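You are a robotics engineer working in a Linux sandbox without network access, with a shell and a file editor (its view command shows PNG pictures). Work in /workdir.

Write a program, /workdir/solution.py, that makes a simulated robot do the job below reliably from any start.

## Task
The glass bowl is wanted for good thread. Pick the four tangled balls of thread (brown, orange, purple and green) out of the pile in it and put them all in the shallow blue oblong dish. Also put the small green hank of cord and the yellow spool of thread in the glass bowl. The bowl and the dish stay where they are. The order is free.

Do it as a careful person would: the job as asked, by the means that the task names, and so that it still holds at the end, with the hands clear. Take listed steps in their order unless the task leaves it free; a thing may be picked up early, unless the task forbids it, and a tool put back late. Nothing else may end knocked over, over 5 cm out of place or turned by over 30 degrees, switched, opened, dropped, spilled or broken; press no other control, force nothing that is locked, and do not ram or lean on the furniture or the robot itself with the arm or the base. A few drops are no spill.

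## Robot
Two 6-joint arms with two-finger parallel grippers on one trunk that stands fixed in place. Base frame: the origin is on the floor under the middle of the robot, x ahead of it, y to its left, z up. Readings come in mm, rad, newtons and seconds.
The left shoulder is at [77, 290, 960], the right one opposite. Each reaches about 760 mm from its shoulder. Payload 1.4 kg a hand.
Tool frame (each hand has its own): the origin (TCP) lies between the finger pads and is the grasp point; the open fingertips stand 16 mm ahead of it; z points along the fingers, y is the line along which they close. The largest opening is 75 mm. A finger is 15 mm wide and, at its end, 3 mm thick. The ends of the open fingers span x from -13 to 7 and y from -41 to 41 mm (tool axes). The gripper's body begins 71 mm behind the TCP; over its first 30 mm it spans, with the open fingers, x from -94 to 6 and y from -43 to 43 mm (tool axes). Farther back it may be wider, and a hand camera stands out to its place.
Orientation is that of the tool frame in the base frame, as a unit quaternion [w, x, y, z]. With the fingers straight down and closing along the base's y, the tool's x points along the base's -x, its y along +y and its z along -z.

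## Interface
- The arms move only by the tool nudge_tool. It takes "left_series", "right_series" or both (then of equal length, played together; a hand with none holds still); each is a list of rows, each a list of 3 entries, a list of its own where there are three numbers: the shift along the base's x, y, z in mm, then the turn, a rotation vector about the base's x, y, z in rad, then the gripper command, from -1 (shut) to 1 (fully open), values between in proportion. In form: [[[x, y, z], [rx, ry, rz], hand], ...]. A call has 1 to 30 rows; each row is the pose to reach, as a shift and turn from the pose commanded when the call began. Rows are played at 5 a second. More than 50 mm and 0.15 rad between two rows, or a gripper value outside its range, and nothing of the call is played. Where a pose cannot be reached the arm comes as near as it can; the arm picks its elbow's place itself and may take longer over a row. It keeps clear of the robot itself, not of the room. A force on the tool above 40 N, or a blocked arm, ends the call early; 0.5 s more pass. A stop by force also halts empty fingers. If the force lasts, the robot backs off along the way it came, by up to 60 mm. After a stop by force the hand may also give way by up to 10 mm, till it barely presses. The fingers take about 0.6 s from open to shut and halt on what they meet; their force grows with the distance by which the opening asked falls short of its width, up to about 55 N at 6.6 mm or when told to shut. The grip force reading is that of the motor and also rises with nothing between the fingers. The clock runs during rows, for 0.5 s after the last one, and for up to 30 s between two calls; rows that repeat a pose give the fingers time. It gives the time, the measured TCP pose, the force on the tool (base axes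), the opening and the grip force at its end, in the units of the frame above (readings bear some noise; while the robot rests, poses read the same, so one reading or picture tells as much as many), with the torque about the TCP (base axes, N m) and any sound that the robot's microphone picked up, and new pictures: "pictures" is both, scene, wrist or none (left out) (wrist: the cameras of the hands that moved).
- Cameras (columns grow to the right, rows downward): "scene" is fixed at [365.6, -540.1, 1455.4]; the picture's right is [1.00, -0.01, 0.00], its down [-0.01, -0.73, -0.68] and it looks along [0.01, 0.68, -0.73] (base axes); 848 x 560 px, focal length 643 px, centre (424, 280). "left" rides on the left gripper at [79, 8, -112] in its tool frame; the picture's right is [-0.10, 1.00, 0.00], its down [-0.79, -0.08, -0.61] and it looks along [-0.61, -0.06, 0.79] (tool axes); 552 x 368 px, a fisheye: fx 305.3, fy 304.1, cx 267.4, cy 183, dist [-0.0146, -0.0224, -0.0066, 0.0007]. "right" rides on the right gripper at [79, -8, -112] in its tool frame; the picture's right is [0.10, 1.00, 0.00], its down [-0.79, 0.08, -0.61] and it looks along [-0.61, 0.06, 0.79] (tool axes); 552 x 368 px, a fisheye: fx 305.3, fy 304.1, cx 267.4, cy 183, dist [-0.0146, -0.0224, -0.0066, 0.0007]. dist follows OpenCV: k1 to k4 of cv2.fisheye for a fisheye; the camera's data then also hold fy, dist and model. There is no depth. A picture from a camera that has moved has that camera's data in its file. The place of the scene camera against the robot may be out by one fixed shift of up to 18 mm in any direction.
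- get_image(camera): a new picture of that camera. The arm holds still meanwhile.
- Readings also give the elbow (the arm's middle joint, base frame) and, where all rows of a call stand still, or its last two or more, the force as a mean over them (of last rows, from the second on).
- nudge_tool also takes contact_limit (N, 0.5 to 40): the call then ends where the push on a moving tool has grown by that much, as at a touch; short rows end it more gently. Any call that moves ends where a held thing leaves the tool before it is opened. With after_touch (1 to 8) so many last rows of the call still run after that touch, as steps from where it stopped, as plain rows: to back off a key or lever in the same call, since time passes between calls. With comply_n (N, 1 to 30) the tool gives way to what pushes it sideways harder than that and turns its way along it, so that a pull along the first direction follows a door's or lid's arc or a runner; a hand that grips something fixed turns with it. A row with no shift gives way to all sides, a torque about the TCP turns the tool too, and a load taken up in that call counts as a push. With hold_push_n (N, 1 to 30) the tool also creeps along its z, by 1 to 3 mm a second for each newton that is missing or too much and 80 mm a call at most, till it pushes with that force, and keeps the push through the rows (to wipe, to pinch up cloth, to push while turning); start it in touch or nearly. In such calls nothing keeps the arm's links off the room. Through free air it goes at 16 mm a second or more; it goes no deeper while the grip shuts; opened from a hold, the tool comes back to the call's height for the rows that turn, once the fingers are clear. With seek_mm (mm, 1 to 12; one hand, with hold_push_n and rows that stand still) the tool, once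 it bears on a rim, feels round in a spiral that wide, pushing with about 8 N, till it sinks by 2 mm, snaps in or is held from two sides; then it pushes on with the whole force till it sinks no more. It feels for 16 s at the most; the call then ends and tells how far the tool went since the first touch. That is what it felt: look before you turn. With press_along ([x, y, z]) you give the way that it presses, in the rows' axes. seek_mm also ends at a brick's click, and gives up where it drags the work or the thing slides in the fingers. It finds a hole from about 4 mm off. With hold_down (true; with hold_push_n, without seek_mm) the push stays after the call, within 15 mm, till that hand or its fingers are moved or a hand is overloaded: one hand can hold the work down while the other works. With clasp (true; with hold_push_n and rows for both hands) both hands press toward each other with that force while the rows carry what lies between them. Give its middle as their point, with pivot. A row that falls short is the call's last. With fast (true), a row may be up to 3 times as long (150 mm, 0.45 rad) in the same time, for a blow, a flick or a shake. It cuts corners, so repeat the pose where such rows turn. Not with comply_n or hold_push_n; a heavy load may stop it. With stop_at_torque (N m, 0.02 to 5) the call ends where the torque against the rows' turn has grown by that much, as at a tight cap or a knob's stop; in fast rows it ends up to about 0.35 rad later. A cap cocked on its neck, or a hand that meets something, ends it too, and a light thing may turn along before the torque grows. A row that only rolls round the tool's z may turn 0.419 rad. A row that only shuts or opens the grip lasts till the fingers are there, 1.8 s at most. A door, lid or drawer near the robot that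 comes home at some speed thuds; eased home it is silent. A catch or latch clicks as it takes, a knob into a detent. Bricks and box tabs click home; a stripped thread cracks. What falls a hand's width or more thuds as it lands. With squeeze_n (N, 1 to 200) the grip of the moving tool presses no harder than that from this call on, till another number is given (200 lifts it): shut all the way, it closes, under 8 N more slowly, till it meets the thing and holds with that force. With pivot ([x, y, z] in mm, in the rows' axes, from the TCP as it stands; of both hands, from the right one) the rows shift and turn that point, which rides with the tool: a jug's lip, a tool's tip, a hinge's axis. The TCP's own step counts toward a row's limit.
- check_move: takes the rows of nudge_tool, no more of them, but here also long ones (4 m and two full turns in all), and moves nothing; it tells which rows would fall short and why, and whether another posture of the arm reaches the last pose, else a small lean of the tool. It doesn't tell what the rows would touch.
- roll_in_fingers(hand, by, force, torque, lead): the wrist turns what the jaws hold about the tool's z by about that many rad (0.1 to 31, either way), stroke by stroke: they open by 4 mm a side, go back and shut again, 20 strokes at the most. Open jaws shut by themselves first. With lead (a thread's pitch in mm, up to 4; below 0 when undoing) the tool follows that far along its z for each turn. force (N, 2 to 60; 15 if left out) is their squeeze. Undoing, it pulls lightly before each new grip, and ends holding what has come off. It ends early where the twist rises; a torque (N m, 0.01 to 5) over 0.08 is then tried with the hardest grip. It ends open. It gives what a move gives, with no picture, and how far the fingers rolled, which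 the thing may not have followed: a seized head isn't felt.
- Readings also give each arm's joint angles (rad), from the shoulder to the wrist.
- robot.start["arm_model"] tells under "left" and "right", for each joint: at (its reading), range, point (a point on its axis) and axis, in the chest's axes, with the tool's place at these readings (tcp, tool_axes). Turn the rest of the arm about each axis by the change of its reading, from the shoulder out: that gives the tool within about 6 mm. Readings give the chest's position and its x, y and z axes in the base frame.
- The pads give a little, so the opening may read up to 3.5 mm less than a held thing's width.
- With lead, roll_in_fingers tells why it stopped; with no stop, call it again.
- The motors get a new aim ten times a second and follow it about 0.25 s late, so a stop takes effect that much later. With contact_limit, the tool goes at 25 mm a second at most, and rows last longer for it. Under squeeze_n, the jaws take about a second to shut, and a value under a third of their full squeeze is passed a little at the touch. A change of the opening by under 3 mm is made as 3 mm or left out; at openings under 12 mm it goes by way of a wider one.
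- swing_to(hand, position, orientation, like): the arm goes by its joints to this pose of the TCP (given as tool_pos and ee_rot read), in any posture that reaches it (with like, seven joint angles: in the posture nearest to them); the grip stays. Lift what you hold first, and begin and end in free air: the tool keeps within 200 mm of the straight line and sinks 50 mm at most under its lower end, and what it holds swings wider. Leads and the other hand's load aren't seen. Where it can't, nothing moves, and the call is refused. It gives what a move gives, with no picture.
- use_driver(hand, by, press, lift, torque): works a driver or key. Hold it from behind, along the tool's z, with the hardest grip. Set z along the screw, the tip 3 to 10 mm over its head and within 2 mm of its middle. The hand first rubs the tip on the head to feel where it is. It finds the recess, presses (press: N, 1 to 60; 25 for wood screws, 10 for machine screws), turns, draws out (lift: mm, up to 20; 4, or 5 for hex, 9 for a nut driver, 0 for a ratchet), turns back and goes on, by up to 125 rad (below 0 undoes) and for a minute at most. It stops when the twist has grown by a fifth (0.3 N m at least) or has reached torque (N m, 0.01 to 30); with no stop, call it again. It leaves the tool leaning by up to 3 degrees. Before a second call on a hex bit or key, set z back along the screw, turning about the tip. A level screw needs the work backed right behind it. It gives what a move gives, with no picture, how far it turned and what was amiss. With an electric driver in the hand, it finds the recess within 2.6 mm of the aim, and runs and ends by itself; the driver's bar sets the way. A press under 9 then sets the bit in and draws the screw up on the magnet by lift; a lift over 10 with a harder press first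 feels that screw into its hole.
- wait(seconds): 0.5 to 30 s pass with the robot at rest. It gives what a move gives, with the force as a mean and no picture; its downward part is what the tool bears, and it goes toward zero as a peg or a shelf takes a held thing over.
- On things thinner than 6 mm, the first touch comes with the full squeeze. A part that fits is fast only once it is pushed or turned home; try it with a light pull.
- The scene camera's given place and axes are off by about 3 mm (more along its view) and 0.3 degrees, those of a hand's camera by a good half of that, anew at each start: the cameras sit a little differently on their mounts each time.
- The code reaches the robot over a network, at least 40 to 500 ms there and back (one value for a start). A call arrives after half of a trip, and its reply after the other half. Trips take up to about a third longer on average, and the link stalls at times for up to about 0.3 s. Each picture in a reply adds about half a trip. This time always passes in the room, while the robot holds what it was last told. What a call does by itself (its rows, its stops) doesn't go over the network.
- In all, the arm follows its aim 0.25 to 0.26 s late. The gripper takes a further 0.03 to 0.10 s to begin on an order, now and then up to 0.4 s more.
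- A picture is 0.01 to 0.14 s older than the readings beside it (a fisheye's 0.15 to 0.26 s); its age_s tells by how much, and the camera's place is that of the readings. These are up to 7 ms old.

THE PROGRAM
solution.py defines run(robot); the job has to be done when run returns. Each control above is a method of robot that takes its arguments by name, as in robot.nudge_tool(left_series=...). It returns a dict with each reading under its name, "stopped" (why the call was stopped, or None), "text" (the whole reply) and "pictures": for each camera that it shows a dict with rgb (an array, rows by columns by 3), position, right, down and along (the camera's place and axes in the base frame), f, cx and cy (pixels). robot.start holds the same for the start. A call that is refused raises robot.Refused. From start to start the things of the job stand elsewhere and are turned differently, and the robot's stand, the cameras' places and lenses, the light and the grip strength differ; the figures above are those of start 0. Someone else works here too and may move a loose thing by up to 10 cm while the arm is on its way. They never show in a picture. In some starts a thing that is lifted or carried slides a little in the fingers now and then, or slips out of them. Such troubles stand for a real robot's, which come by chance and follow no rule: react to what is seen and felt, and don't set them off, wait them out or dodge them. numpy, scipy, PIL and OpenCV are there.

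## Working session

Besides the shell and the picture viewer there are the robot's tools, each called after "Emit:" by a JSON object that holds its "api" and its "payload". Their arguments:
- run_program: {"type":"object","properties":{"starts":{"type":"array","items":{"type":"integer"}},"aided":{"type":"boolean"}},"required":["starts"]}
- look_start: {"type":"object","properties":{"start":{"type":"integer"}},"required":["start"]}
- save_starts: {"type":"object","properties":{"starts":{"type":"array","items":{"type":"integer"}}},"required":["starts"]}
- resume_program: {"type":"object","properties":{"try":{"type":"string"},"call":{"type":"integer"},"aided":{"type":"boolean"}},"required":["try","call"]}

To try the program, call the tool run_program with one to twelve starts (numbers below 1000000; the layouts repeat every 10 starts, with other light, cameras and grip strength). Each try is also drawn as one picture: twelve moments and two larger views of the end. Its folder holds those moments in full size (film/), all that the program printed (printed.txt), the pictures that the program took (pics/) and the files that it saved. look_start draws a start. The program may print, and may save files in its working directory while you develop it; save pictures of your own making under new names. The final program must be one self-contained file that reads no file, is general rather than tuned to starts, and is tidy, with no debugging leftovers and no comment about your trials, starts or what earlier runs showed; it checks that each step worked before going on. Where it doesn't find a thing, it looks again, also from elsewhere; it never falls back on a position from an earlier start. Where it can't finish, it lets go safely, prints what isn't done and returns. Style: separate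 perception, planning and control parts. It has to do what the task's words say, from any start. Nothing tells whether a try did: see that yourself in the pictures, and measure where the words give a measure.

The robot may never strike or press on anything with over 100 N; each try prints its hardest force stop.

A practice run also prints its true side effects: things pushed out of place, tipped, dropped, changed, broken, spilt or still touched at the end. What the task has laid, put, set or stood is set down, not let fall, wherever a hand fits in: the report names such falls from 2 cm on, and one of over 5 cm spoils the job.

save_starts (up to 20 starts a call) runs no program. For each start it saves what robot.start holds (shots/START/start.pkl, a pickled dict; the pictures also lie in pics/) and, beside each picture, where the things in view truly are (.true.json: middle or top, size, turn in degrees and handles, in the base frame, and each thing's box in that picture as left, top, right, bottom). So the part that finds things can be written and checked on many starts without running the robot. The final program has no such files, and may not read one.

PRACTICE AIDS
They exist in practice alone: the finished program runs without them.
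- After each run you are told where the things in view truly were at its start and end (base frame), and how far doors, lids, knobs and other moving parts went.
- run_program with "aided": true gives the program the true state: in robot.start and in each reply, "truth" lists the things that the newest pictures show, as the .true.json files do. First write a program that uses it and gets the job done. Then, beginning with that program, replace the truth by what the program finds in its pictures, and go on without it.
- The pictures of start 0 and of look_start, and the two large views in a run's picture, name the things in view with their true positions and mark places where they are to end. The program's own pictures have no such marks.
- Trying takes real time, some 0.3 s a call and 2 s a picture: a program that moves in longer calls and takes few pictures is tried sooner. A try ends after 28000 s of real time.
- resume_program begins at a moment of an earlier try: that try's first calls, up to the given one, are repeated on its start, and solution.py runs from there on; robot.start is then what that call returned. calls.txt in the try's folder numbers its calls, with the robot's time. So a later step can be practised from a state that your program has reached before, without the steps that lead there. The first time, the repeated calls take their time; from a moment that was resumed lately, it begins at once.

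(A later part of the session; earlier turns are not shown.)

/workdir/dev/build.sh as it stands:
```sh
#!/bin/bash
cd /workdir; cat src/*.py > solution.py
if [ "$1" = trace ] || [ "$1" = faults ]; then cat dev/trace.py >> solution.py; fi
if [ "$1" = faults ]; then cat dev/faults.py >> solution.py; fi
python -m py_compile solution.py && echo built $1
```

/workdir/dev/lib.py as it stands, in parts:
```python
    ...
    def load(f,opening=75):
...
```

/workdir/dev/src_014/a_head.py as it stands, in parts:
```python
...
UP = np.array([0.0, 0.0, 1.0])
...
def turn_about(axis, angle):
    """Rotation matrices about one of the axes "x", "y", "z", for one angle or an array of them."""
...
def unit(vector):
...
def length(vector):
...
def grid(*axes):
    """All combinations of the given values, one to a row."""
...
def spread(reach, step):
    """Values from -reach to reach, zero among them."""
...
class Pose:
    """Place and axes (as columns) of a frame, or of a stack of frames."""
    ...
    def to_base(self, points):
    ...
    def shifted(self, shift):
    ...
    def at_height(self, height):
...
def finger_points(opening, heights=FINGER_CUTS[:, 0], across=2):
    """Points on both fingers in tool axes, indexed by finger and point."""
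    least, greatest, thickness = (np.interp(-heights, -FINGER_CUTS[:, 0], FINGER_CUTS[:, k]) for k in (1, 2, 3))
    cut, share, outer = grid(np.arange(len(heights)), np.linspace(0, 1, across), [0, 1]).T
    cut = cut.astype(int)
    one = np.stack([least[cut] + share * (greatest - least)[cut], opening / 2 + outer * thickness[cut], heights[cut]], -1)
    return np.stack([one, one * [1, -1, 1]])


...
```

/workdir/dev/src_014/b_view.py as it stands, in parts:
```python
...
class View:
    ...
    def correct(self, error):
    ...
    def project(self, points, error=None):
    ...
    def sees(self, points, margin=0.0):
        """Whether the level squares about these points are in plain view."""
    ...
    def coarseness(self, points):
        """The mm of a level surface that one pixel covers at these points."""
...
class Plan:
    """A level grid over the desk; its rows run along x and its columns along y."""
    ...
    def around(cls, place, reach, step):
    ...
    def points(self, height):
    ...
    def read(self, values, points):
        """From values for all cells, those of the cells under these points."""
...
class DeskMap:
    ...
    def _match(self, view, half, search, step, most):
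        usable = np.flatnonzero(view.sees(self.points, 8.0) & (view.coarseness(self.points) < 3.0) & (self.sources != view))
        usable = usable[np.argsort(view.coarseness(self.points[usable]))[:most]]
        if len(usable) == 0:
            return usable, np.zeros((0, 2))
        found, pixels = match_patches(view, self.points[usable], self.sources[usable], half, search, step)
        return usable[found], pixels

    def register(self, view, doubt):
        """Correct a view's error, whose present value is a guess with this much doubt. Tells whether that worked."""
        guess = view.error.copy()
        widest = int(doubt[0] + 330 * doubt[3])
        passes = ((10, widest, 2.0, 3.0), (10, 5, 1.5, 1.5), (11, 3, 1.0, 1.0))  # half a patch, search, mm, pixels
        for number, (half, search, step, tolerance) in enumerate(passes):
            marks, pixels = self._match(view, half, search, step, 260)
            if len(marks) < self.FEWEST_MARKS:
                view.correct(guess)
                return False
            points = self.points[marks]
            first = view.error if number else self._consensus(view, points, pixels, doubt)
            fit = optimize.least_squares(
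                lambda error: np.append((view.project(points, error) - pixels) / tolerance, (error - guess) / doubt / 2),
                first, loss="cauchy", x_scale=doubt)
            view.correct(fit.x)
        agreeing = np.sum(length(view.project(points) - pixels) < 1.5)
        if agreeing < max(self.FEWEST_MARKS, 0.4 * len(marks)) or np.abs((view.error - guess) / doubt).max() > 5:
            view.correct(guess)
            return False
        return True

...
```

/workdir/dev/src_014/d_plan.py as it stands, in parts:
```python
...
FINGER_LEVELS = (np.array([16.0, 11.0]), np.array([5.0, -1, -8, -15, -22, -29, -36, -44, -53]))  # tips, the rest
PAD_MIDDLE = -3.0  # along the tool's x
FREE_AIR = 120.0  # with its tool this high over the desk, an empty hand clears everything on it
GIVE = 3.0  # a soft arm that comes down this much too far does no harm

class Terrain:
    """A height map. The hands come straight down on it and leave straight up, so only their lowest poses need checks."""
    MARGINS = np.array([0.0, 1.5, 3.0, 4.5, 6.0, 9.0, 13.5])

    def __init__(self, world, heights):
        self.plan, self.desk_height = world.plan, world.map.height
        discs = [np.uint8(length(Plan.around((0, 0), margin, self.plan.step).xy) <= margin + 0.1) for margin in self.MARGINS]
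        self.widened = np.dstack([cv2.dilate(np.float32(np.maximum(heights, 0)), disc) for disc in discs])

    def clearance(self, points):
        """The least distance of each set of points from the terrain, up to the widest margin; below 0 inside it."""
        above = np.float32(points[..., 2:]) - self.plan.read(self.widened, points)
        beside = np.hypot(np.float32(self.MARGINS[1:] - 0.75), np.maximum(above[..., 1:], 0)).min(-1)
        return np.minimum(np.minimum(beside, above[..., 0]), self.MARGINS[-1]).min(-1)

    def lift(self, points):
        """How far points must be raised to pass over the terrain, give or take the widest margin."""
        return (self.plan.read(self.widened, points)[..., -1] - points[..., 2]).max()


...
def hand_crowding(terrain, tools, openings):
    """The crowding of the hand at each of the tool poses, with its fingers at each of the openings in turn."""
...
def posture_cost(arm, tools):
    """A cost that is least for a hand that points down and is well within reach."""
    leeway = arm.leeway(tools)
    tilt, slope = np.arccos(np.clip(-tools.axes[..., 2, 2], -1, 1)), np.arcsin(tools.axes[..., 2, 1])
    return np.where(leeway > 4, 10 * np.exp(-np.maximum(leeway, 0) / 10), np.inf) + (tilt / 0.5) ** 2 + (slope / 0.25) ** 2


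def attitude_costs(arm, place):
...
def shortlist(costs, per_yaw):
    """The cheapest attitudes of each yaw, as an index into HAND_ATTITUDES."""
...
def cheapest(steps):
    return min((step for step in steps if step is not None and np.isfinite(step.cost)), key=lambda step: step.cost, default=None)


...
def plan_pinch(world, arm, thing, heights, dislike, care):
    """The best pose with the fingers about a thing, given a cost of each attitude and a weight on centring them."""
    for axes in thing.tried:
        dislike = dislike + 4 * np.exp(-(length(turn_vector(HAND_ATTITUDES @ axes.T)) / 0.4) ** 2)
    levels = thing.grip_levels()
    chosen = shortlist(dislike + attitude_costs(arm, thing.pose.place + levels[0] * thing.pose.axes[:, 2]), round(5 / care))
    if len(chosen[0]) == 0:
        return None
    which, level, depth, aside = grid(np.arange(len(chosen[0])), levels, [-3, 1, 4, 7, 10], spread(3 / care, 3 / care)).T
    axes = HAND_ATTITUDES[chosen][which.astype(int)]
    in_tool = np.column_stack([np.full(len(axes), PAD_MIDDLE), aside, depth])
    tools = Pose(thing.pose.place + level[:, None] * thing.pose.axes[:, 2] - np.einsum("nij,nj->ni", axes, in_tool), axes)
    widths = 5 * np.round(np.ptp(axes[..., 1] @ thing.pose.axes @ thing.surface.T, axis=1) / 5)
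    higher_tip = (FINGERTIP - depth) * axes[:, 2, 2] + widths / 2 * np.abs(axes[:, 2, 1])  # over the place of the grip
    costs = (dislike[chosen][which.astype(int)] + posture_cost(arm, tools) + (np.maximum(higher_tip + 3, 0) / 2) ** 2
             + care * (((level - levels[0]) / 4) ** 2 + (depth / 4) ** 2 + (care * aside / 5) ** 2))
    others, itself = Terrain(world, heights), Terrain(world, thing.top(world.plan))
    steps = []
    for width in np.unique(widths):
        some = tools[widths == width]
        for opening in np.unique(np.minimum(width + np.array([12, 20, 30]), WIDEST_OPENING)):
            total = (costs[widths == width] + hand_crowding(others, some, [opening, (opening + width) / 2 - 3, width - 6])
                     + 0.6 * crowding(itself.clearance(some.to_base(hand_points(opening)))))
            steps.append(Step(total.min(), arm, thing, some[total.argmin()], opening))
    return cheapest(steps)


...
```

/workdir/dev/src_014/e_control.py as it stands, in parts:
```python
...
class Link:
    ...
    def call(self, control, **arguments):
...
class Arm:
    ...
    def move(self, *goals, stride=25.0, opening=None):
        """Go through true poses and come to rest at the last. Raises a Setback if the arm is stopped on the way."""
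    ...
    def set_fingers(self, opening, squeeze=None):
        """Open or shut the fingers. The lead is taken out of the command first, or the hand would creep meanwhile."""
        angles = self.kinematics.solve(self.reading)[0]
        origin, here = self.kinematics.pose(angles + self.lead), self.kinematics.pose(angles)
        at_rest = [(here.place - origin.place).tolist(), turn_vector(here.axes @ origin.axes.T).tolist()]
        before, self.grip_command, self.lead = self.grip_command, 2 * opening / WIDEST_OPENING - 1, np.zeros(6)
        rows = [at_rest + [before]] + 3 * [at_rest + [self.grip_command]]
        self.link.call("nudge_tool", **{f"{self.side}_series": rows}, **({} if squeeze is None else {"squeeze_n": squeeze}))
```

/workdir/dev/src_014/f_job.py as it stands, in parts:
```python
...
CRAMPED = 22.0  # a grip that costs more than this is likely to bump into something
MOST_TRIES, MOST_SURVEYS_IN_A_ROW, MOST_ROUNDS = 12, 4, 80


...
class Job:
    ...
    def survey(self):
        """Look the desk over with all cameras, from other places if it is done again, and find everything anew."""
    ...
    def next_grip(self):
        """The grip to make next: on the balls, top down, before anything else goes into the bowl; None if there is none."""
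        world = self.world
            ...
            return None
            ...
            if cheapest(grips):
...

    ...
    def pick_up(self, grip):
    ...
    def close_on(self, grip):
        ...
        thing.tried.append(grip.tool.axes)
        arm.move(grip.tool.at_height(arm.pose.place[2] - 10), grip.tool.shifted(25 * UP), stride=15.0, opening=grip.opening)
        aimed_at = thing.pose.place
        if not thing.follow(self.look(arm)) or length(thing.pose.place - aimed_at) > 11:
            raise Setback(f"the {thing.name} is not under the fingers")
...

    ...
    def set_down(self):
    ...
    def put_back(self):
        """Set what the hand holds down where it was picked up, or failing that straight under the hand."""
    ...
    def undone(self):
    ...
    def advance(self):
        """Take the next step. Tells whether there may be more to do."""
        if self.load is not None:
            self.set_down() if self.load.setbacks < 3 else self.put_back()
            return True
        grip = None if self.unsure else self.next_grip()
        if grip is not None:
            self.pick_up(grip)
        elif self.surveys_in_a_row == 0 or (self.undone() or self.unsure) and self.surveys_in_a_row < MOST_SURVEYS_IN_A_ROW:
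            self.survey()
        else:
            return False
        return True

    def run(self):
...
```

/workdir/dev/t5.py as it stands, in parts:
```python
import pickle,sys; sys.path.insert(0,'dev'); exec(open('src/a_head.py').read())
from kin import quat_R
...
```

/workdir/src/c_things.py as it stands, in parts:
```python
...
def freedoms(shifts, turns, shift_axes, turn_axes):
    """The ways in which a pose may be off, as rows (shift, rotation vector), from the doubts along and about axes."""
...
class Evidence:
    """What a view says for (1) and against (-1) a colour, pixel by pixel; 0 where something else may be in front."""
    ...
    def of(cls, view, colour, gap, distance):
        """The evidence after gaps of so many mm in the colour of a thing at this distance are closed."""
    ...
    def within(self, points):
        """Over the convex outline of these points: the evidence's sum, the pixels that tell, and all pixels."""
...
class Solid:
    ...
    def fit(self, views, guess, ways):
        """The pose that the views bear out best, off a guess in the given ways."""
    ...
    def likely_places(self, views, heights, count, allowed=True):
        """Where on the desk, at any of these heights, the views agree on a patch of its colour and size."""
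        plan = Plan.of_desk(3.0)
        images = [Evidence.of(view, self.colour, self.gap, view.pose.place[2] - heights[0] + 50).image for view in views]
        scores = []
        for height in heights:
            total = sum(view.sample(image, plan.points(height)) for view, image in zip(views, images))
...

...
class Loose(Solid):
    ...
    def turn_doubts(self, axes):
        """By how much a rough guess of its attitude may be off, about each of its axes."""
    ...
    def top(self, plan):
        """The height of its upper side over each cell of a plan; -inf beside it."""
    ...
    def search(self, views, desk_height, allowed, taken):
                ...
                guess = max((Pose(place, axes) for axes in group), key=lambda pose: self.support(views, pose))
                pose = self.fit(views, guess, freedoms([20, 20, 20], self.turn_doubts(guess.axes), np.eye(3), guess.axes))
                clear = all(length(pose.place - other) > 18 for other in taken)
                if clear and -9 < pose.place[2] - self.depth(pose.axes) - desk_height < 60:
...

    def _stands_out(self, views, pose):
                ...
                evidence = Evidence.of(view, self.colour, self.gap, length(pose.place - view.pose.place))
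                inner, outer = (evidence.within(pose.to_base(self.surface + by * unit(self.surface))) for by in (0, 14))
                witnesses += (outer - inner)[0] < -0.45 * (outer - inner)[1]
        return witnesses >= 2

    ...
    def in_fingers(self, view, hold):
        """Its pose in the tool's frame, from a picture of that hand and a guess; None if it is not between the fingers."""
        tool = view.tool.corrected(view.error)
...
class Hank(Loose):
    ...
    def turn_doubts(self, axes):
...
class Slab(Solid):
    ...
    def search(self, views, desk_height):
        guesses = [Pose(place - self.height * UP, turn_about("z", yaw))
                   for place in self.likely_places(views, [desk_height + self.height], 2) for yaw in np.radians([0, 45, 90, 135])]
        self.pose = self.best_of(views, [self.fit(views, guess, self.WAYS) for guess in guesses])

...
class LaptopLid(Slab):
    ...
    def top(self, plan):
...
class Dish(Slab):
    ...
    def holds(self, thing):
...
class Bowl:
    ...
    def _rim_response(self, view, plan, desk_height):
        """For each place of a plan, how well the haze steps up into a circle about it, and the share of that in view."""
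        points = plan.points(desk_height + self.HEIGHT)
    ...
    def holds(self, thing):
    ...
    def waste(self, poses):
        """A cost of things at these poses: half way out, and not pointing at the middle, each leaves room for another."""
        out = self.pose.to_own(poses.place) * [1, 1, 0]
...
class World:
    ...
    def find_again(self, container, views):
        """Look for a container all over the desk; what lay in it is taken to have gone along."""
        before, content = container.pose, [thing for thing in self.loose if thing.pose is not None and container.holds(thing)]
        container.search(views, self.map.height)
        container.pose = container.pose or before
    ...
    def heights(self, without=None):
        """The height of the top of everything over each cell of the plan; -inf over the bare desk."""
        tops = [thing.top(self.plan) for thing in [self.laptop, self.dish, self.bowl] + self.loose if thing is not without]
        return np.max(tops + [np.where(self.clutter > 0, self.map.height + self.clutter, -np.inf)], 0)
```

```bash
cd /workdir && python - <<'E'
def sub(p,pairs):
    s=open(p).read()
    for a,b in pairs:
        assert s.count(a)==1,(p,a,s.count(a))
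        s=s.replace(a,b)
    open(p,'w').write(s)
sub('src/a_head.py',[("""    one = np.stack([least[cut] + share * (greatest - least)[cut], opening / 2 + outer * thickness[cut], heights[cut]], -1)
""","""    x, y = least[cut] + share * (greatest - least)[cut], opening / 2 + outer * thickness[cut]
    one = np.stack([x, y, heights[cut]], -1)
""")])
sub('src/b_view.py',[("""        usable = np.flatnonzero(view.sees(self.points, 8.0) & (view.coarseness(self.points) < 3.0) & (self.sources != view))
        usable = usable[np.argsort(view.coarseness(self.points[usable]))[:most]]
""","""        coarseness = view.coarseness(self.points)
        usable = np.flatnonzero(view.sees(self.points, 8.0) & (coarseness < 3.0) & (self.sources != view))
        usable = usable[np.argsort(coarseness[usable])[:most]]
"""),
("""            fit = optimize.least_squares(
                lambda error: np.append((view.project(points, error) - pixels) / tolerance, (error - guess) / doubt / 2),
                first, loss="cauchy", x_scale=doubt)
            view.correct(fit.x)
""","""
            def misses(error):
                return np.append((view.project(points, error) - pixels) / tolerance, (error - guess) / doubt / 2)

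            view.correct(optimize.least_squares(misses, first, loss="cauchy", x_scale=doubt).x)
""")])
sub('src/c_things.py',[("""        images = [Evidence.of(view, self.colour, self.gap, view.pose.place[2] - heights[0] + 50).image for view in views]
""","""        images = [Evidence.of(view, self.colour, self.gap, view.pose.place[2] - heights[0] + 50).image
                  for view in views]
"""),
("""                pose = self.fit(views, guess, freedoms([20, 20, 20], self.turn_doubts(guess.axes), np.eye(3), guess.axes))
""","""                ways = freedoms([20, 20, 20], self.turn_doubts(guess.axes), np.eye(3), guess.axes)
                pose = self.fit(views, guess, ways)
"""),
("""                inner, outer = (evidence.within(pose.to_base(self.surface + by * unit(self.surface))) for by in (0, 14))
""","""                inner, outer = (evidence.within(pose.to_base(self.surface + by * unit(self.surface))) for by in (0, 14))
"""),
('''"""Its pose in the tool's frame, from a picture of that hand and a guess; None if it is not between the fingers."""''',
 '''"""Its pose in the tool's frame, from the hand's picture and a guess; None if it is not in the fingers."""'''),
("""        guesses = [Pose(place - self.height * UP, turn_about("z", yaw))
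                   for place in self.likely_places(views, [desk_height + self.height], 2) for yaw in np.radians([0, 45, 90, 135])]
""","""        places = self.likely_places(views, [desk_height + self.height], 2)
        guesses = [Pose(place - self.height * UP, turn_about("z", yaw))
                   for place in places for yaw in np.radians([0, 45, 90, 135])]
"""),
('''"""For each place of a plan, how well the haze steps up into a circle about it, and the share of that in view."""''',
 '''"""For each place of a plan, how well the haze steps up into a circle about it, and the share in view."""'''),
('''"""A cost of things at these poses: half way out, and not pointing at the middle, each leaves room for another."""''',
 '''"""A cost of things at these poses: half way out and not pointing at the middle, each leaves room for more."""'''),
("""        before, content = container.pose, [thing for thing in self.loose if thing.pose is not None and container.holds(thing)]
""","""        before = container.pose
        content = [thing for thing in self.loose if thing.pose is not None and container.holds(thing)]
"""),
("""        tops = [thing.top(self.plan) for thing in [self.laptop, self.dish, self.bowl] + self.loose if thing is not without]
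""","""        things = [self.laptop, self.dish, self.bowl] + self.loose
        tops = [thing.top(self.plan) for thing in things if thing is not without]
""")])
sub('src/d_plan.py',[('''"""A height map. The hands come straight down on it and leave straight up, so only their lowest poses need checks."""''',
 '''"""A height map. The hands come straight down and leave straight up, so only their lowest poses need checks."""'''),
("""        discs = [np.uint8(length(Plan.around((0, 0), margin, self.plan.step).xy) <= margin + 0.1) for margin in self.MARGINS]
""","""        discs = [np.uint8(length(Plan.around((0, 0), margin, self.plan.step).xy) <= margin + 0.1)
                 for margin in self.MARGINS]
"""),
("""    return np.where(leeway > 4, 10 * np.exp(-np.maximum(leeway, 0) / 10), np.inf) + (tilt / 0.5) ** 2 + (slope / 0.25) ** 2
""","""    strain = np.where(leeway > 4, 10 * np.exp(-np.maximum(leeway, 0) / 10), np.inf)
    return strain + (tilt / 0.5) ** 2 + (slope / 0.25) ** 2
"""),
("""    return min((step for step in steps if step is not None and np.isfinite(step.cost)), key=lambda step: step.cost, default=None)
""","""    possible = [step for step in steps if step is not None and np.isfinite(step.cost)]
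    return min(possible, key=lambda step: step.cost, default=None)
"""),
("""    chosen = shortlist(dislike + attitude_costs(arm, thing.pose.place + levels[0] * thing.pose.axes[:, 2]), round(5 / care))
""","""    own_axis = thing.pose.axes[:, 2]
    chosen = shortlist(dislike + attitude_costs(arm, thing.pose.place + levels[0] * own_axis), round(5 / care))
"""),
("""    which, level, depth, aside = grid(np.arange(len(chosen[0])), levels, [-3, 1, 4, 7, 10], spread(3 / care, 3 / care)).T
""","""    which, level, depth, aside = grid(np.arange(len(chosen[0])), levels, GRIP_DEPTHS, spread(3 / care, 3 / care)).T
"""),
("""PAD_MIDDLE = -3.0  # along the tool's x
""","""PAD_MIDDLE = -3.0  # along the tool's x
GRIP_DEPTHS = (-3, 1, 4, 7, 10)  # where along the tool's z the middle of a thing may be gripped
"""),
("""    tools = Pose(thing.pose.place + level[:, None] * thing.pose.axes[:, 2] - np.einsum("nij,nj->ni", axes, in_tool), axes)
""","""    tools = Pose(thing.pose.place + level[:, None] * own_axis - np.einsum("nij,nj->ni", axes, in_tool), axes)
"""),
("""            total = (costs[widths == width] + hand_crowding(others, some, [opening, (opening + width) / 2 - 3, width - 6])
""","""            closing = [opening, (opening + width) / 2 - 3, width - 6]
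            total = (costs[widths == width] + hand_crowding(others, some, closing)
""")])
sub('src/e_control.py',[("""        self.link.call("nudge_tool", **{f"{self.side}_series": rows}, **({} if squeeze is None else {"squeeze_n": squeeze}))
""","""        limit = {} if squeeze is None else {"squeeze_n": squeeze}
        self.link.call("nudge_tool", **{f"{self.side}_series": rows}, **limit)
""")])
sub('src/f_job.py',[('''"""The grip to make next: on the balls, top down, before anything else goes into the bowl; None if there is none."""''',
 '''"""The grip to make next, if there is one. The balls come out, top down, before anything goes in the bowl."""'''),
("""        arm.move(grip.tool.at_height(arm.pose.place[2] - 10), grip.tool.shifted(25 * UP), stride=15.0, opening=grip.opening)
""","""        arm.move(grip.tool.at_height(arm.pose.place[2] - 10), grip.tool.shifted(25 * UP),
                 stride=15.0, opening=grip.opening)
"""),
("""        if self.load is not None:
            self.set_down() if self.load.setbacks < 3 else self.put_back()
            return True
        grip = None if self.unsure else self.next_grip()
        if grip is not None:
            self.pick_up(grip)
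        elif self.surveys_in_a_row == 0 or (self.undone() or self.unsure) and self.surveys_in_a_row < MOST_SURVEYS_IN_A_ROW:
            self.survey()
        else:
            return False
        return True
""","""        grip = None if self.load or self.unsure else self.next_grip()
        surveys_due = MOST_SURVEYS_IN_A_ROW if self.undone() or self.unsure else 1
        if self.load and self.load.setbacks < MOST_SETBACKS:
            self.set_down()
        elif self.load:
            self.put_back()
        elif grip:
            self.pick_up(grip)
        elif self.surveys_in_a_row < surveys_due:
            self.survey()
        else:
            return False
        return True
"""),
("""MOST_TRIES, MOST_SURVEYS_IN_A_ROW, MOST_ROUNDS = 12, 4, 80
""","""MOST_TRIES = 12  # to grip one thing
MOST_SETBACKS = 3  # while one thing is being set down
MOST_SURVEYS_IN_A_ROW, MOST_ROUNDS = 4, 80
""")])
E
dev/build.sh; awk 'length>120 {print FILENAME": "FNR": "length}' src/*.py; timeout 500 python dev/t18.py 8 2>&1 | cut -c1-170; timeout 500 python dev/t35.py 2>&1 | cut -c1-100
```

```text
built
layout 8 [571.8  95.5 737.7]
  brown  r   6.7 op65 tilt45 slope  0 roll  -7 lee 22 [-3.  0.  1.] | r   4.6 op60 tilt15 slope  0 roll -20 lee 81 [-39.   20.   23.4]  0.8 0.2
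  green  l  10.4 op55 tilt23 slope -6 roll  -8 lee 56 [-3.  0.  7.] | l   4.9 op50 tilt38 slope  0 roll  15 lee 45 [ 39.  -20.   23.5]  2.6 0.2
  orange l   8.0 op55 tilt14 slope-12 roll  82 lee 24 [-3.  0.  4.] | l   8.1 op50 tilt38 slope  0 roll  16 lee 82 [52.  20.  23.4]  1.6 0.2
  purple l   7.8 op47 tilt30 slope  0 roll  39 lee 30 [-3.  0.  4.] | l  15.1 op42 tilt45 slope  0 roll  19 lee  6 [-52.  -20.   23.5]  0.6 0.2
  hank   l  52.1 op47 tilt38 slope  0 roll -16 lee 34 [-7.   0.  14.1] | l   5.6 op42 tilt30 slope  0 roll   3 lee 61 [  9.2 -22.2  21.6] [ 0.9  0.3 -0.2] 0.7 0.3
  spool  l   2.1 op55 tilt23 slope  0 roll  -0 lee153 [ 0.8  0.  10.2] | l   3.6 op50 tilt23 slope  0 roll -29 lee 45 [-13.4  13.4  35.5] [-0.  0.  1.] 0.7 0.2
[670.2 165.5 751.6] [1.  0.1 0. ] [-11.5  27.7   0. ]
37 l  69.1 op52 tilt45 slope -6 roll -22 lee 36 tips/rest/bulk/itself clearance [ 0.8 -5.5 13.5 -9. 
37 l  26.6 op65 tilt45 slope  6 roll -47 lee 26 tips/rest/bulk/itself clearance [ 8.2  2.2 13.5  0.8
[667.1 166.6 751.6] [1.  0.1 0. ] [-8.8 21.2  0. ]
37 l  54.3 op52 tilt45 slope -6 roll -22 lee 39 tips/rest/bulk/itself clearance [ 4.   0.8 13.5 -7.9
37 l  28.5 op75 tilt45 slope  0 roll -45 lee 12 tips/rest/bulk/itself clearance [ 0.8  2.1 13.5  8.2
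[649.5 126.3 760.9] [-1. -0.  0.] [-8.8 21.2  0. ]
34 l  34.1 op37 tilt39 slope-12 roll  10 lee 45 tips/rest/bulk/itself clearance [  2.2   3.1  13.5 -
34 l  15.2 op75 tilt32 slope-12 roll 107 lee 17 tips/rest/bulk/itself clearance [ 2.2  8.2 13.5  5.2
```

```bash
cd /workdir; ls; wc -l solution.py; python -c "import ast;ast.parse(open('solution.py').read());print('ok')"; cat src/*.py | diff - solution.py | head
```

```text
__pycache__
dev
pics
runs
shots
solution.py
src
start0
1751 solution.py
ok
```

```bash
cd /workdir; sed -n 1,420p solution.py
```

```text
"""Clear the thread tangles from the glass bowl into the blue dish, then put the hank and the spool in the bowl.

Perception  registers every hand picture against the print on the desk, which gives the hand's true pose,
            and fits the known shapes of the things to the colours in several pictures.
Planning    searches hand poses that an arm can reach and that keep clear of a height map of the desk.
Control     moves the soft arms, grips and lets go.
The job     ties these together and checks each step before it goes on.

Lengths are in mm and angles in rad, in the base frame unless a name says otherwise.
"""
from dataclasses import dataclass, field, replace
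from functools import lru_cache

import cv2
import numpy as np
from scipy import linalg, ndimage, optimize, sparse
from scipy.sparse.linalg import spsolve
from scipy.spatial import ConvexHull
from scipy.spatial.transform import Rotation

SIDES = ("left", "right")
UP = np.array([0.0, 0.0, 1.0])
USUAL_DESK_HEIGHT = 740.0  # a first guess; the survey measures it


# ----------------------------------------------------------------------------------------------------------------------
# Geometry
# ----------------------------------------------------------------------------------------------------------------------

def turn(rotation_vector):
    vectors = np.asarray(rotation_vector, float)
    return Rotation.from_rotvec(vectors.reshape(-1, 3)).as_matrix().reshape(vectors.shape + (3,))


def turn_vector(matrix):
    return Rotation.from_matrix(matrix.reshape(-1, 3, 3)).as_rotvec().reshape(matrix.shape[:-1])


def turn_about(axis, angle):
    """Rotation matrices about one of the axes "x", "y", "z", for one angle or an array of them."""
    return turn(np.asarray(angle, float)[..., None] * np.eye(3)["xyz".index(axis)])


def unit(vector):
    return vector / np.maximum(np.linalg.norm(vector, axis=-1, keepdims=True), 1e-12)


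def length(vector):
    return np.linalg.norm(vector, axis=-1)


def grid(*axes):
    """All combinations of the given values, one to a row."""
    return np.stack(np.meshgrid(*axes, indexing="ij"), -1).reshape(-1, len(axes)).astype(float)


def spread(reach, step):
    """Values from -reach to reach, zero among them."""
    count = int(round(reach / step))
    return np.arange(-count, count + 1) * float(step)


@dataclass(eq=False)
class Pose:
    """Place and axes (as columns) of a frame, or of a stack of frames."""
    place: np.ndarray
    axes: np.ndarray

    def __getitem__(self, index):
        return Pose(self.place[index], self.axes[index])

    def to_base(self, points):
        return points @ np.swapaxes(self.axes, -1, -2) + (self.place if self.place.ndim == 1 else self.place[:, None])

    def to_own(self, points):
        return (points - self.place) @ self.axes

    def carry(self, own):
        """The pose in the base frame of something that has this pose in this frame."""
        return Pose(self.place + self.axes @ own.place, self.axes @ own.axes)

    def relate(self, other):
        """The pose of something in this frame."""
        return Pose(self.to_own(other.place), self.axes.T @ other.axes)

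    def shifted(self, shift):
        return Pose(self.place + shift, self.axes)

    def at_height(self, height):
        return Pose(np.append(self.place[:2], height), self.axes)

    def corrected(self, error, about=None):
        """The pose after a small error (shift, rotation vector), which turns about its own place or about another."""
        rotation = turn(error[3:])
        about = self.place if about is None else about
        return Pose(about + error[:3] + (self.place - about) @ rotation.T, rotation @ self.axes)


# ----------------------------------------------------------------------------------------------------------------------
# The robot's build
# ----------------------------------------------------------------------------------------------------------------------

WIDEST_OPENING = 75.0
FINGERTIP = 16.0
# Cuts through a finger, in tool axes: z, least x, greatest x, thickness.
FINGER_CUTS = np.array([[16, -11, 6, 3], [0, -22, 8, 5], [-20, -38, 10, 10], [-35, -53, 11, 17],
                        [-45, -75, 12, 22], [-53, -94, 12, 26], [-75, -94, 12, 26]], float)
BODY_CORNERS = grid([-94, 8], [-43, 43], [-101, -69])
CAMERA_IN_TOOL = np.array([79.0, 0.0, -112.0])


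def finger_points(opening, heights=FINGER_CUTS[:, 0], across=2):
    """Points on both fingers in tool axes, indexed by finger and point."""
    least, greatest, thickness = (np.interp(-heights, -FINGER_CUTS[:, 0], FINGER_CUTS[:, k]) for k in (1, 2, 3))
    cut, share, outer = grid(np.arange(len(heights)), np.linspace(0, 1, across), [0, 1]).T
    cut = cut.astype(int)
    x, y = least[cut] + share * (greatest - least)[cut], opening / 2 + outer * thickness[cut]
    one = np.stack([x, y, heights[cut]], -1)
    return np.stack([one, one * [1, -1, 1]])


class Kinematics:
    """Closed-form kinematics of one arm, with its measures taken from the robot's own model.

    The six angles are: the arm's heading, the upper arm's rise, the elbow's bend, the wrist's pitch, its side swing
    and its roll. Each differs from the joint's reading only by its sign and zero.
    """
    POINTING_DOWN = np.diag([-1.0, 1.0, -1.0])

    def __init__(self, start, side):
        model = start["arm_model"][side]
        joints = [0, 1, 3, 4, 5, 6]
        chest = np.array(start["chest position"])
        points, axes = np.array(model["point"])[joints] + chest, np.array(model["axis"])[joints]
        tool = Pose(np.array(model["tcp"]) + chest, Rotation.from_matrix(np.transpose(model["tool_axes"])).as_matrix())
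        self.base = points[0, :2]
        self.shoulder = np.array([length(points[1, :2] - self.base), points[1, 2]])
        self.upper_arm, self.forearm = length(points[2] - points[1]), length(points[3] - points[2])
        wrist = points[5] + axes[5] * np.dot(points[4] - points[5], axes[5])
        self.wrist_link = length(wrist - points[3])
        self.wrist_in_tool = tool.to_own(wrist)

        now, _ = self.solve(tool)
        moved = self.pose(now + 0.01 * np.eye(6))
        signs = np.sign(np.sum(turn_vector(moved.axes @ tool.axes.T) * axes, -1))
        travel = np.array(model["range"])[joints] - np.array(model["at"])[joints, None]
        self.limits = np.sort(now[:, None] + signs[:, None] * travel, axis=1)

    def solve(self, tool):
        """The angles for tool poses, and by how much the arm is short of full stretch there."""
        wrist = tool.place + tool.axes @ self.wrist_in_tool
        out = wrist[..., :2] - self.base
        heading = np.arctan2(out[..., 1], out[..., 0])
        in_plane = turn_about("z", -heading) @ tool.axes
        pitch = np.arctan2(in_plane[..., 0, 2], -in_plane[..., 2, 2])
        swing = np.arcsin(np.clip(in_plane[..., 1, 2], -1, 1))
        rolled = turn_about("x", -swing) @ turn_about("y", pitch) @ in_plane @ self.POINTING_DOWN
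        roll = np.arctan2(rolled[..., 1, 0], rolled[..., 0, 0])
        ahead = length(out) - self.shoulder[0] - self.wrist_link * np.sin(pitch)
        above = wrist[..., 2] - self.shoulder[1] + self.wrist_link * np.cos(pitch)
        span, a, b = np.hypot(ahead, above), self.upper_arm, self.forearm
        rise = np.arctan2(above, ahead) + np.arccos(np.clip((a * a + span * span - b * b) / (2 * a * span), -1, 1))
        bend = np.arccos(np.clip((a * a + b * b - span * span) / (2 * a * b), -1, 1)) - np.pi
        return np.stack([heading, rise, bend, pitch - rise - bend, swing, roll], -1), a + b - span

    def pose(self, angles):
        heading, rise, bend, wrist_pitch, swing, roll = np.moveaxis(angles, -1, 0)
        pitch = rise + bend + wrist_pitch
        ahead = (self.shoulder[0] + self.upper_arm * np.cos(rise) + self.forearm * np.cos(rise + bend)
                 + self.wrist_link * np.sin(pitch))
        height = (self.shoulder[1] + self.upper_arm * np.sin(rise) + self.forearm * np.sin(rise + bend)
                  - self.wrist_link * np.cos(pitch))
        wrist = np.stack([self.base[0] + ahead * np.cos(heading), self.base[1] + ahead * np.sin(heading), height], -1)
        axes = self.tool_axes(heading, pitch, swing, roll)
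        return Pose(wrist - axes @ self.wrist_in_tool, axes)

    def tool_axes(self, heading, pitch, swing, roll):
        return (turn_about("z", heading) @ turn_about("y", -pitch) @ turn_about("x", swing) @ turn_about("z", roll)
                @ self.POINTING_DOWN)

    def heading_to(self, place):
        return np.arctan2(place[1] - self.base[1], place[0] - self.base[0])

    def leeway(self, tool):
        """How far tool poses lie inside the arm's range, in mm of stretch or the like for a joint's limit."""
        angles, slack = self.solve(tool)
        from_limits = np.minimum(angles - self.limits[:, 0], self.limits[:, 1] - angles).min(-1)
        return np.minimum(slack, 150 * from_limits)


# ----------------------------------------------------------------------------------------------------------------------
# Perception: pictures, and where they were taken from
# ----------------------------------------------------------------------------------------------------------------------

class View:
    """A picture with its lens and its camera's pose. A hand's picture also has the tool's pose as it was read."""

    def __init__(self, picture, tool=None):
        self.rgb = np.ascontiguousarray(picture["rgb"])
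        self.grey = self.rgb.astype(np.float32) @ np.float32([0.15, 0.55, 0.30])
        self.focal = np.array([picture["f"], picture.get("fy", picture["f"])], float)
        self.middle = np.array([picture["cx"], picture["cy"]], float)
        self.fisheye = np.array(picture["dist"], float) if picture.get("model") == "fisheye" else None
        axes = Rotation.from_matrix(np.transpose([picture["right"], picture["down"], picture["along"]])).as_matrix()
        self.given = Pose(np.array(picture["position"], float), axes)
        self.tool = tool
        self.free = np.ones(self.grey.shape, np.float32)  # 0 where the robot is in the way
        self.correct(np.zeros(6))

    def correct(self, error):
        self.error = np.array(error, float)
        self.pose = self.pose_with(self.error)

    def pose_with(self, error):
        return self.given.corrected(error, None if self.tool is None else self.tool.place)

    def _bent(self, angle):
        square = angle * angle
        k = self.fisheye
        return 1 + square * (k[0] + square * (k[1] + square * (k[2] + square * k[3])))

    def project(self, points, error=None):
        own = (self.pose if error is None else self.pose_with(error)).to_own(points)
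        if self.fisheye is None:
            return own[..., :2] / np.maximum(own[..., 2:], 1e-3) * self.focal + self.middle
        off_axis = np.hypot(own[..., 0], own[..., 1]) + 1e-9
        angle = np.minimum(np.arctan2(off_axis, own[..., 2]), 1.35)
        return own[..., :2] * (angle * self._bent(angle) / off_axis)[..., None] * self.focal + self.middle

    def rays(self, pixels):
        flat = (np.asarray(pixels, float) - self.middle) / self.focal
        radius = length(flat) + 1e-12
        angle = np.arctan(radius)
        if self.fisheye is not None:
            for _ in range(10):
                angle = np.minimum(radius / self._bent(angle), 1.35)
        own = np.concatenate([flat * (np.sin(angle) / radius)[..., None], np.cos(angle)[..., None]], -1)
        return own @ self.pose.axes.T

    def at_height(self, pixels, height):
        rays = self.rays(pixels)
        return self.pose.place + rays * ((height - self.pose.place[2]) / np.minimum(rays[..., 2], -1e-3))[..., None]

    def sample(self, image, points):
        """The values of an image of this view at the places of points; zero outside it."""
        return sample_pixels(image, self.project(points))

    def sees(self, points, margin=0.0):
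        """Whether the level squares about these points are in plain view."""
        corners = points[:, None] + margin * grid([-1, 0, 1], [-1, 0, 1], [0])
        return self.sample(self.free, corners).min(-1) > 0.99

    def coarseness(self, points):
        """The mm of a level surface that one pixel covers at these points."""
        away = points - self.pose.place
        return length(away) / self.focal[0] / np.sqrt(np.maximum(-unit(away)[..., 2], 1e-3))

    def block(self, points, margin_px):
        """Mark the convex hull of these points as hidden by the robot."""
        if self.pose.to_own(points)[:, 2].min() > 5:
            pixels = np.clip(self.project(points), -4000, 4000).astype(np.int32)
            hull = cv2.convexHull(pixels)
            cv2.fillConvexPoly(self.free, hull, 0)
            cv2.polylines(self.free, [hull], True, 0, 2 * margin_px)

    def block_gripper(self, tool, opening, margin_px):
        for upper, lower in zip(FINGER_CUTS[1:, 0], FINGER_CUTS[:-1, 0]):
            for finger in finger_points(opening, np.array([upper, lower])):
                self.block(tool.to_base(finger), margin_px)
        for side in (-1, 1):
            self.block(tool.to_base(grid([-94, 12], [0, side * (opening / 2 + 26)], [-80, -62])), margin_px)
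        self.block(tool.to_base(BODY_CORNERS), 3 * margin_px)

    def block_link(self, one_end, other_end, radius):
        around = radius * unit(grid([-1, 0, 1], [-1, 0, 1], [-1, 0, 1]))
        self.block(np.vstack([one_end + around, other_end + around]), 3)


def sample_pixels(image, pixels):
    flat = pixels.reshape(-1, 2).astype(np.float32)
    padded = np.zeros((len(flat) // 1024 + 1, 1024, 2), np.float32)
    padded.reshape(-1, 2)[:len(flat)] = flat
    values = cv2.remap(image, padded, None, cv2.INTER_LINEAR)
    return values.reshape((-1,) + image.shape[2:])[:len(flat)].reshape(pixels.shape[:-1] + image.shape[2:])


class Plan:
    """A level grid over the desk; its rows run along x and its columns along y."""

    def __init__(self, low, high, step):
        self.low, self.step = np.array(low, float), float(step)
        self.xy = np.stack(np.meshgrid(*(np.arange(a, b, step) for a, b in zip(low, high)), indexing="ij"), -1)
        self.shape = self.xy.shape[:2]

    @classmethod
    def of_desk(cls, step):
        return cls((320.0, -440.0), (840.0, 480.0), step)

    @classmethod
    def around(cls, place, reach, step):
        return cls(np.array(place[:2]) - reach, np.array(place[:2]) + reach + step / 2, step)

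    def points(self, height):
        return np.concatenate([self.xy, np.full(self.shape + (1,), height)], -1)

    def cells(self, points):
        return (points[..., :2] - self.low) / self.step

    def read(self, values, points):
        """From values for all cells, those of the cells under these points."""
        cells = np.clip(np.rint(self.cells(points)).astype(int), 0, np.array(self.shape) - 1)
        return values[cells[..., 0], cells[..., 1]]

    def places(self, cells):
        return self.low + self.step * np.asarray(cells, float)


def hue_saturation_value(rgb):
    """Hue in degrees; saturation and value from 0 to 1."""
    return np.moveaxis(cv2.cvtColor(rgb.astype(np.float32) / 255, cv2.COLOR_RGB2HSV), -1, 0)


def level_patches(view, centres, half, step):
    """Squares of a picture, redrawn as if seen from straight above."""
    offsets = step * np.arange(-half, half + 1)
    points = centres[:, None] + grid(offsets, offsets, [0])
    patches = view.sample(view.grey, points).reshape(len(centres), len(offsets), len(offsets))
    return ndimage.gaussian_filter(patches, (0, 0.8, 0.8))


def match_patches(view, points, sources, half, search, step, least_likeness=0.65):
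    """Find in a view the level patches that other views show at these points: (which points, their pixels)."""
    templates = np.zeros((len(points), 2 * half + 1, 2 * half + 1), np.float32)
    for source in set(sources):
        own = sources == source
        templates[own] = level_patches(source, points[own], half, step)
    found, shifts = [], []
    for index, window in enumerate(level_patches(view, points, half + search, step)):
        likeness = cv2.matchTemplate(window, templates[index], cv2.TM_CCOEFF_NORMED)
        i, j = np.unravel_index(np.argmax(likeness), likeness.shape)
        if likeness[i, j] >= least_likeness and 0 < i < 2 * search and 0 < j < 2 * search:
            lines = np.array([likeness[i - 1:i + 2, j], likeness[i, j - 1:j + 2]])
            fraction = 0.5 * (lines[:, 0] - lines[:, 2]) / np.minimum(lines @ [1, -2, 1], -1e-6)
            found.append(index)
            shifts.append([*(step * (np.array([i, j]) - search + fraction)), 0.0])
    found = np.array(found, int)
    return found, view.project(points[found] + np.reshape(shifts, (-1, 3)))


def pixel_slopes(view, points):
    """How the pixels of points change with the six parts of the view's error."""
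    steps = np.diag([0.1, 0.1, 0.1, 1e-4, 1e-4, 1e-4])
    here = view.project(points)
    return np.stack([(view.project(points, view.error + step) - here) / step.sum() for step in steps], -1)


def pose_spread(shift, degrees):
    return np.array([shift] * 3 + [np.radians(degrees)] * 3)


class DeskMap:
    """Marks of the print on the desk, each with its place and the picture that shows it best.

    The readings of a hand are off by some degrees. A picture that is registered against these marks tells its
    camera's true pose, and with it the hand's.
    """
    FEWEST_MARKS = 10

    def __init__(self, scene, height):
        self.height = height
        self.scene = scene
        self.points = self._corners(scene, 12.0, self._on_mat(scene))
        self.sources = np.full(len(self.points), scene)
        self.on_mat = np.ones(len(self.points), bool)

    def _on_mat(self, view):
        """Where the plan of the desk shows the red mat with its white print, and nothing of another colour."""
        hue, saturation, value = hue_saturation_value(view.sample(view.rgb, Plan.of_desk(1.5).points(self.height)))
        red = ((hue > 336) | (hue < 10)) & (saturation > 0.27)
        other = (hue > 16) & (hue < 330) & (saturation > 0.35) & (value > 0.24)
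        return (ndimage.uniform_filter(1.0 * red, 25) > 0.12) & (ndimage.uniform_filter(1.0 * other, 25) < 0.04)

    def _corners(self, view, spacing, allowed=True):
        plan = Plan.of_desk(1.5)
        points = plan.points(self.height)
        free = ndimage.minimum_filter(view.sample(view.free, points), 19) > 0.99
        mask = (free & allowed & (view.coarseness(points) < 2.6)).astype(np.uint8)
        grey = cv2.GaussianBlur(view.sample(view.grey, points), (0, 0), 1.0)
        corners = cv2.goodFeaturesToTrack(grey, 300, 0.01, spacing / plan.step, mask=mask, blockSize=11)
        cells = np.zeros((0, 2)) if corners is None else corners[:, 0, ::-1]
        return np.column_stack([plan.places(cells), np.full(len(cells), self.height)])

    def _match(self, view, half, search, step, most):
        coarseness = view.coarseness(self.points)
        usable = np.flatnonzero(view.sees(self.points, 8.0) & (coarseness < 3.0) & (self.sources != view))
        usable = usable[np.argsort(coarseness[usable])[:most]]
        if len(usable) == 0:
            return usable, np.zeros((0, 2))
        found, pixels = match_patches(view, self.points[usable], self.sources[usable], half, search, step)
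        return usable[found], pixels

    def register(self, view, doubt):
        """Correct a view's error, whose present value is a guess with this much doubt. Tells whether that worked."""
        guess = view.error.copy()
        widest = int(doubt[0] + 330 * doubt[3])
        passes = ((10, widest, 2.0, 3.0), (10, 5, 1.5, 1.5), (11, 3, 1.0, 1.0))  # half a patch, search, mm, pixels
        for number, (half, search, step, tolerance) in enumerate(passes):
            marks, pixels = self._match(view, half, search, step, 260)
            if len(marks) < self.FEWEST_MARKS:
                view.correct(guess)
                return False
            points = self.points[marks]
            first = view.error if number else self._consensus(view, points, pixels, doubt)

            def misses(error):
                return np.append((view.project(points, error) - pixels) / tolerance, (error - guess) / doubt / 2)

            view.correct(optimize.least_squares(misses, first, loss="cauchy", x_scale=doubt).x)
        agreeing = np.sum(length(view.project(points) - pixels) < 1.5)
        if agreeing < max(self.FEWEST_MARKS, 0.4 * len(marks)) or np.abs((view.error - guess) / doubt).max() > 5:
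```

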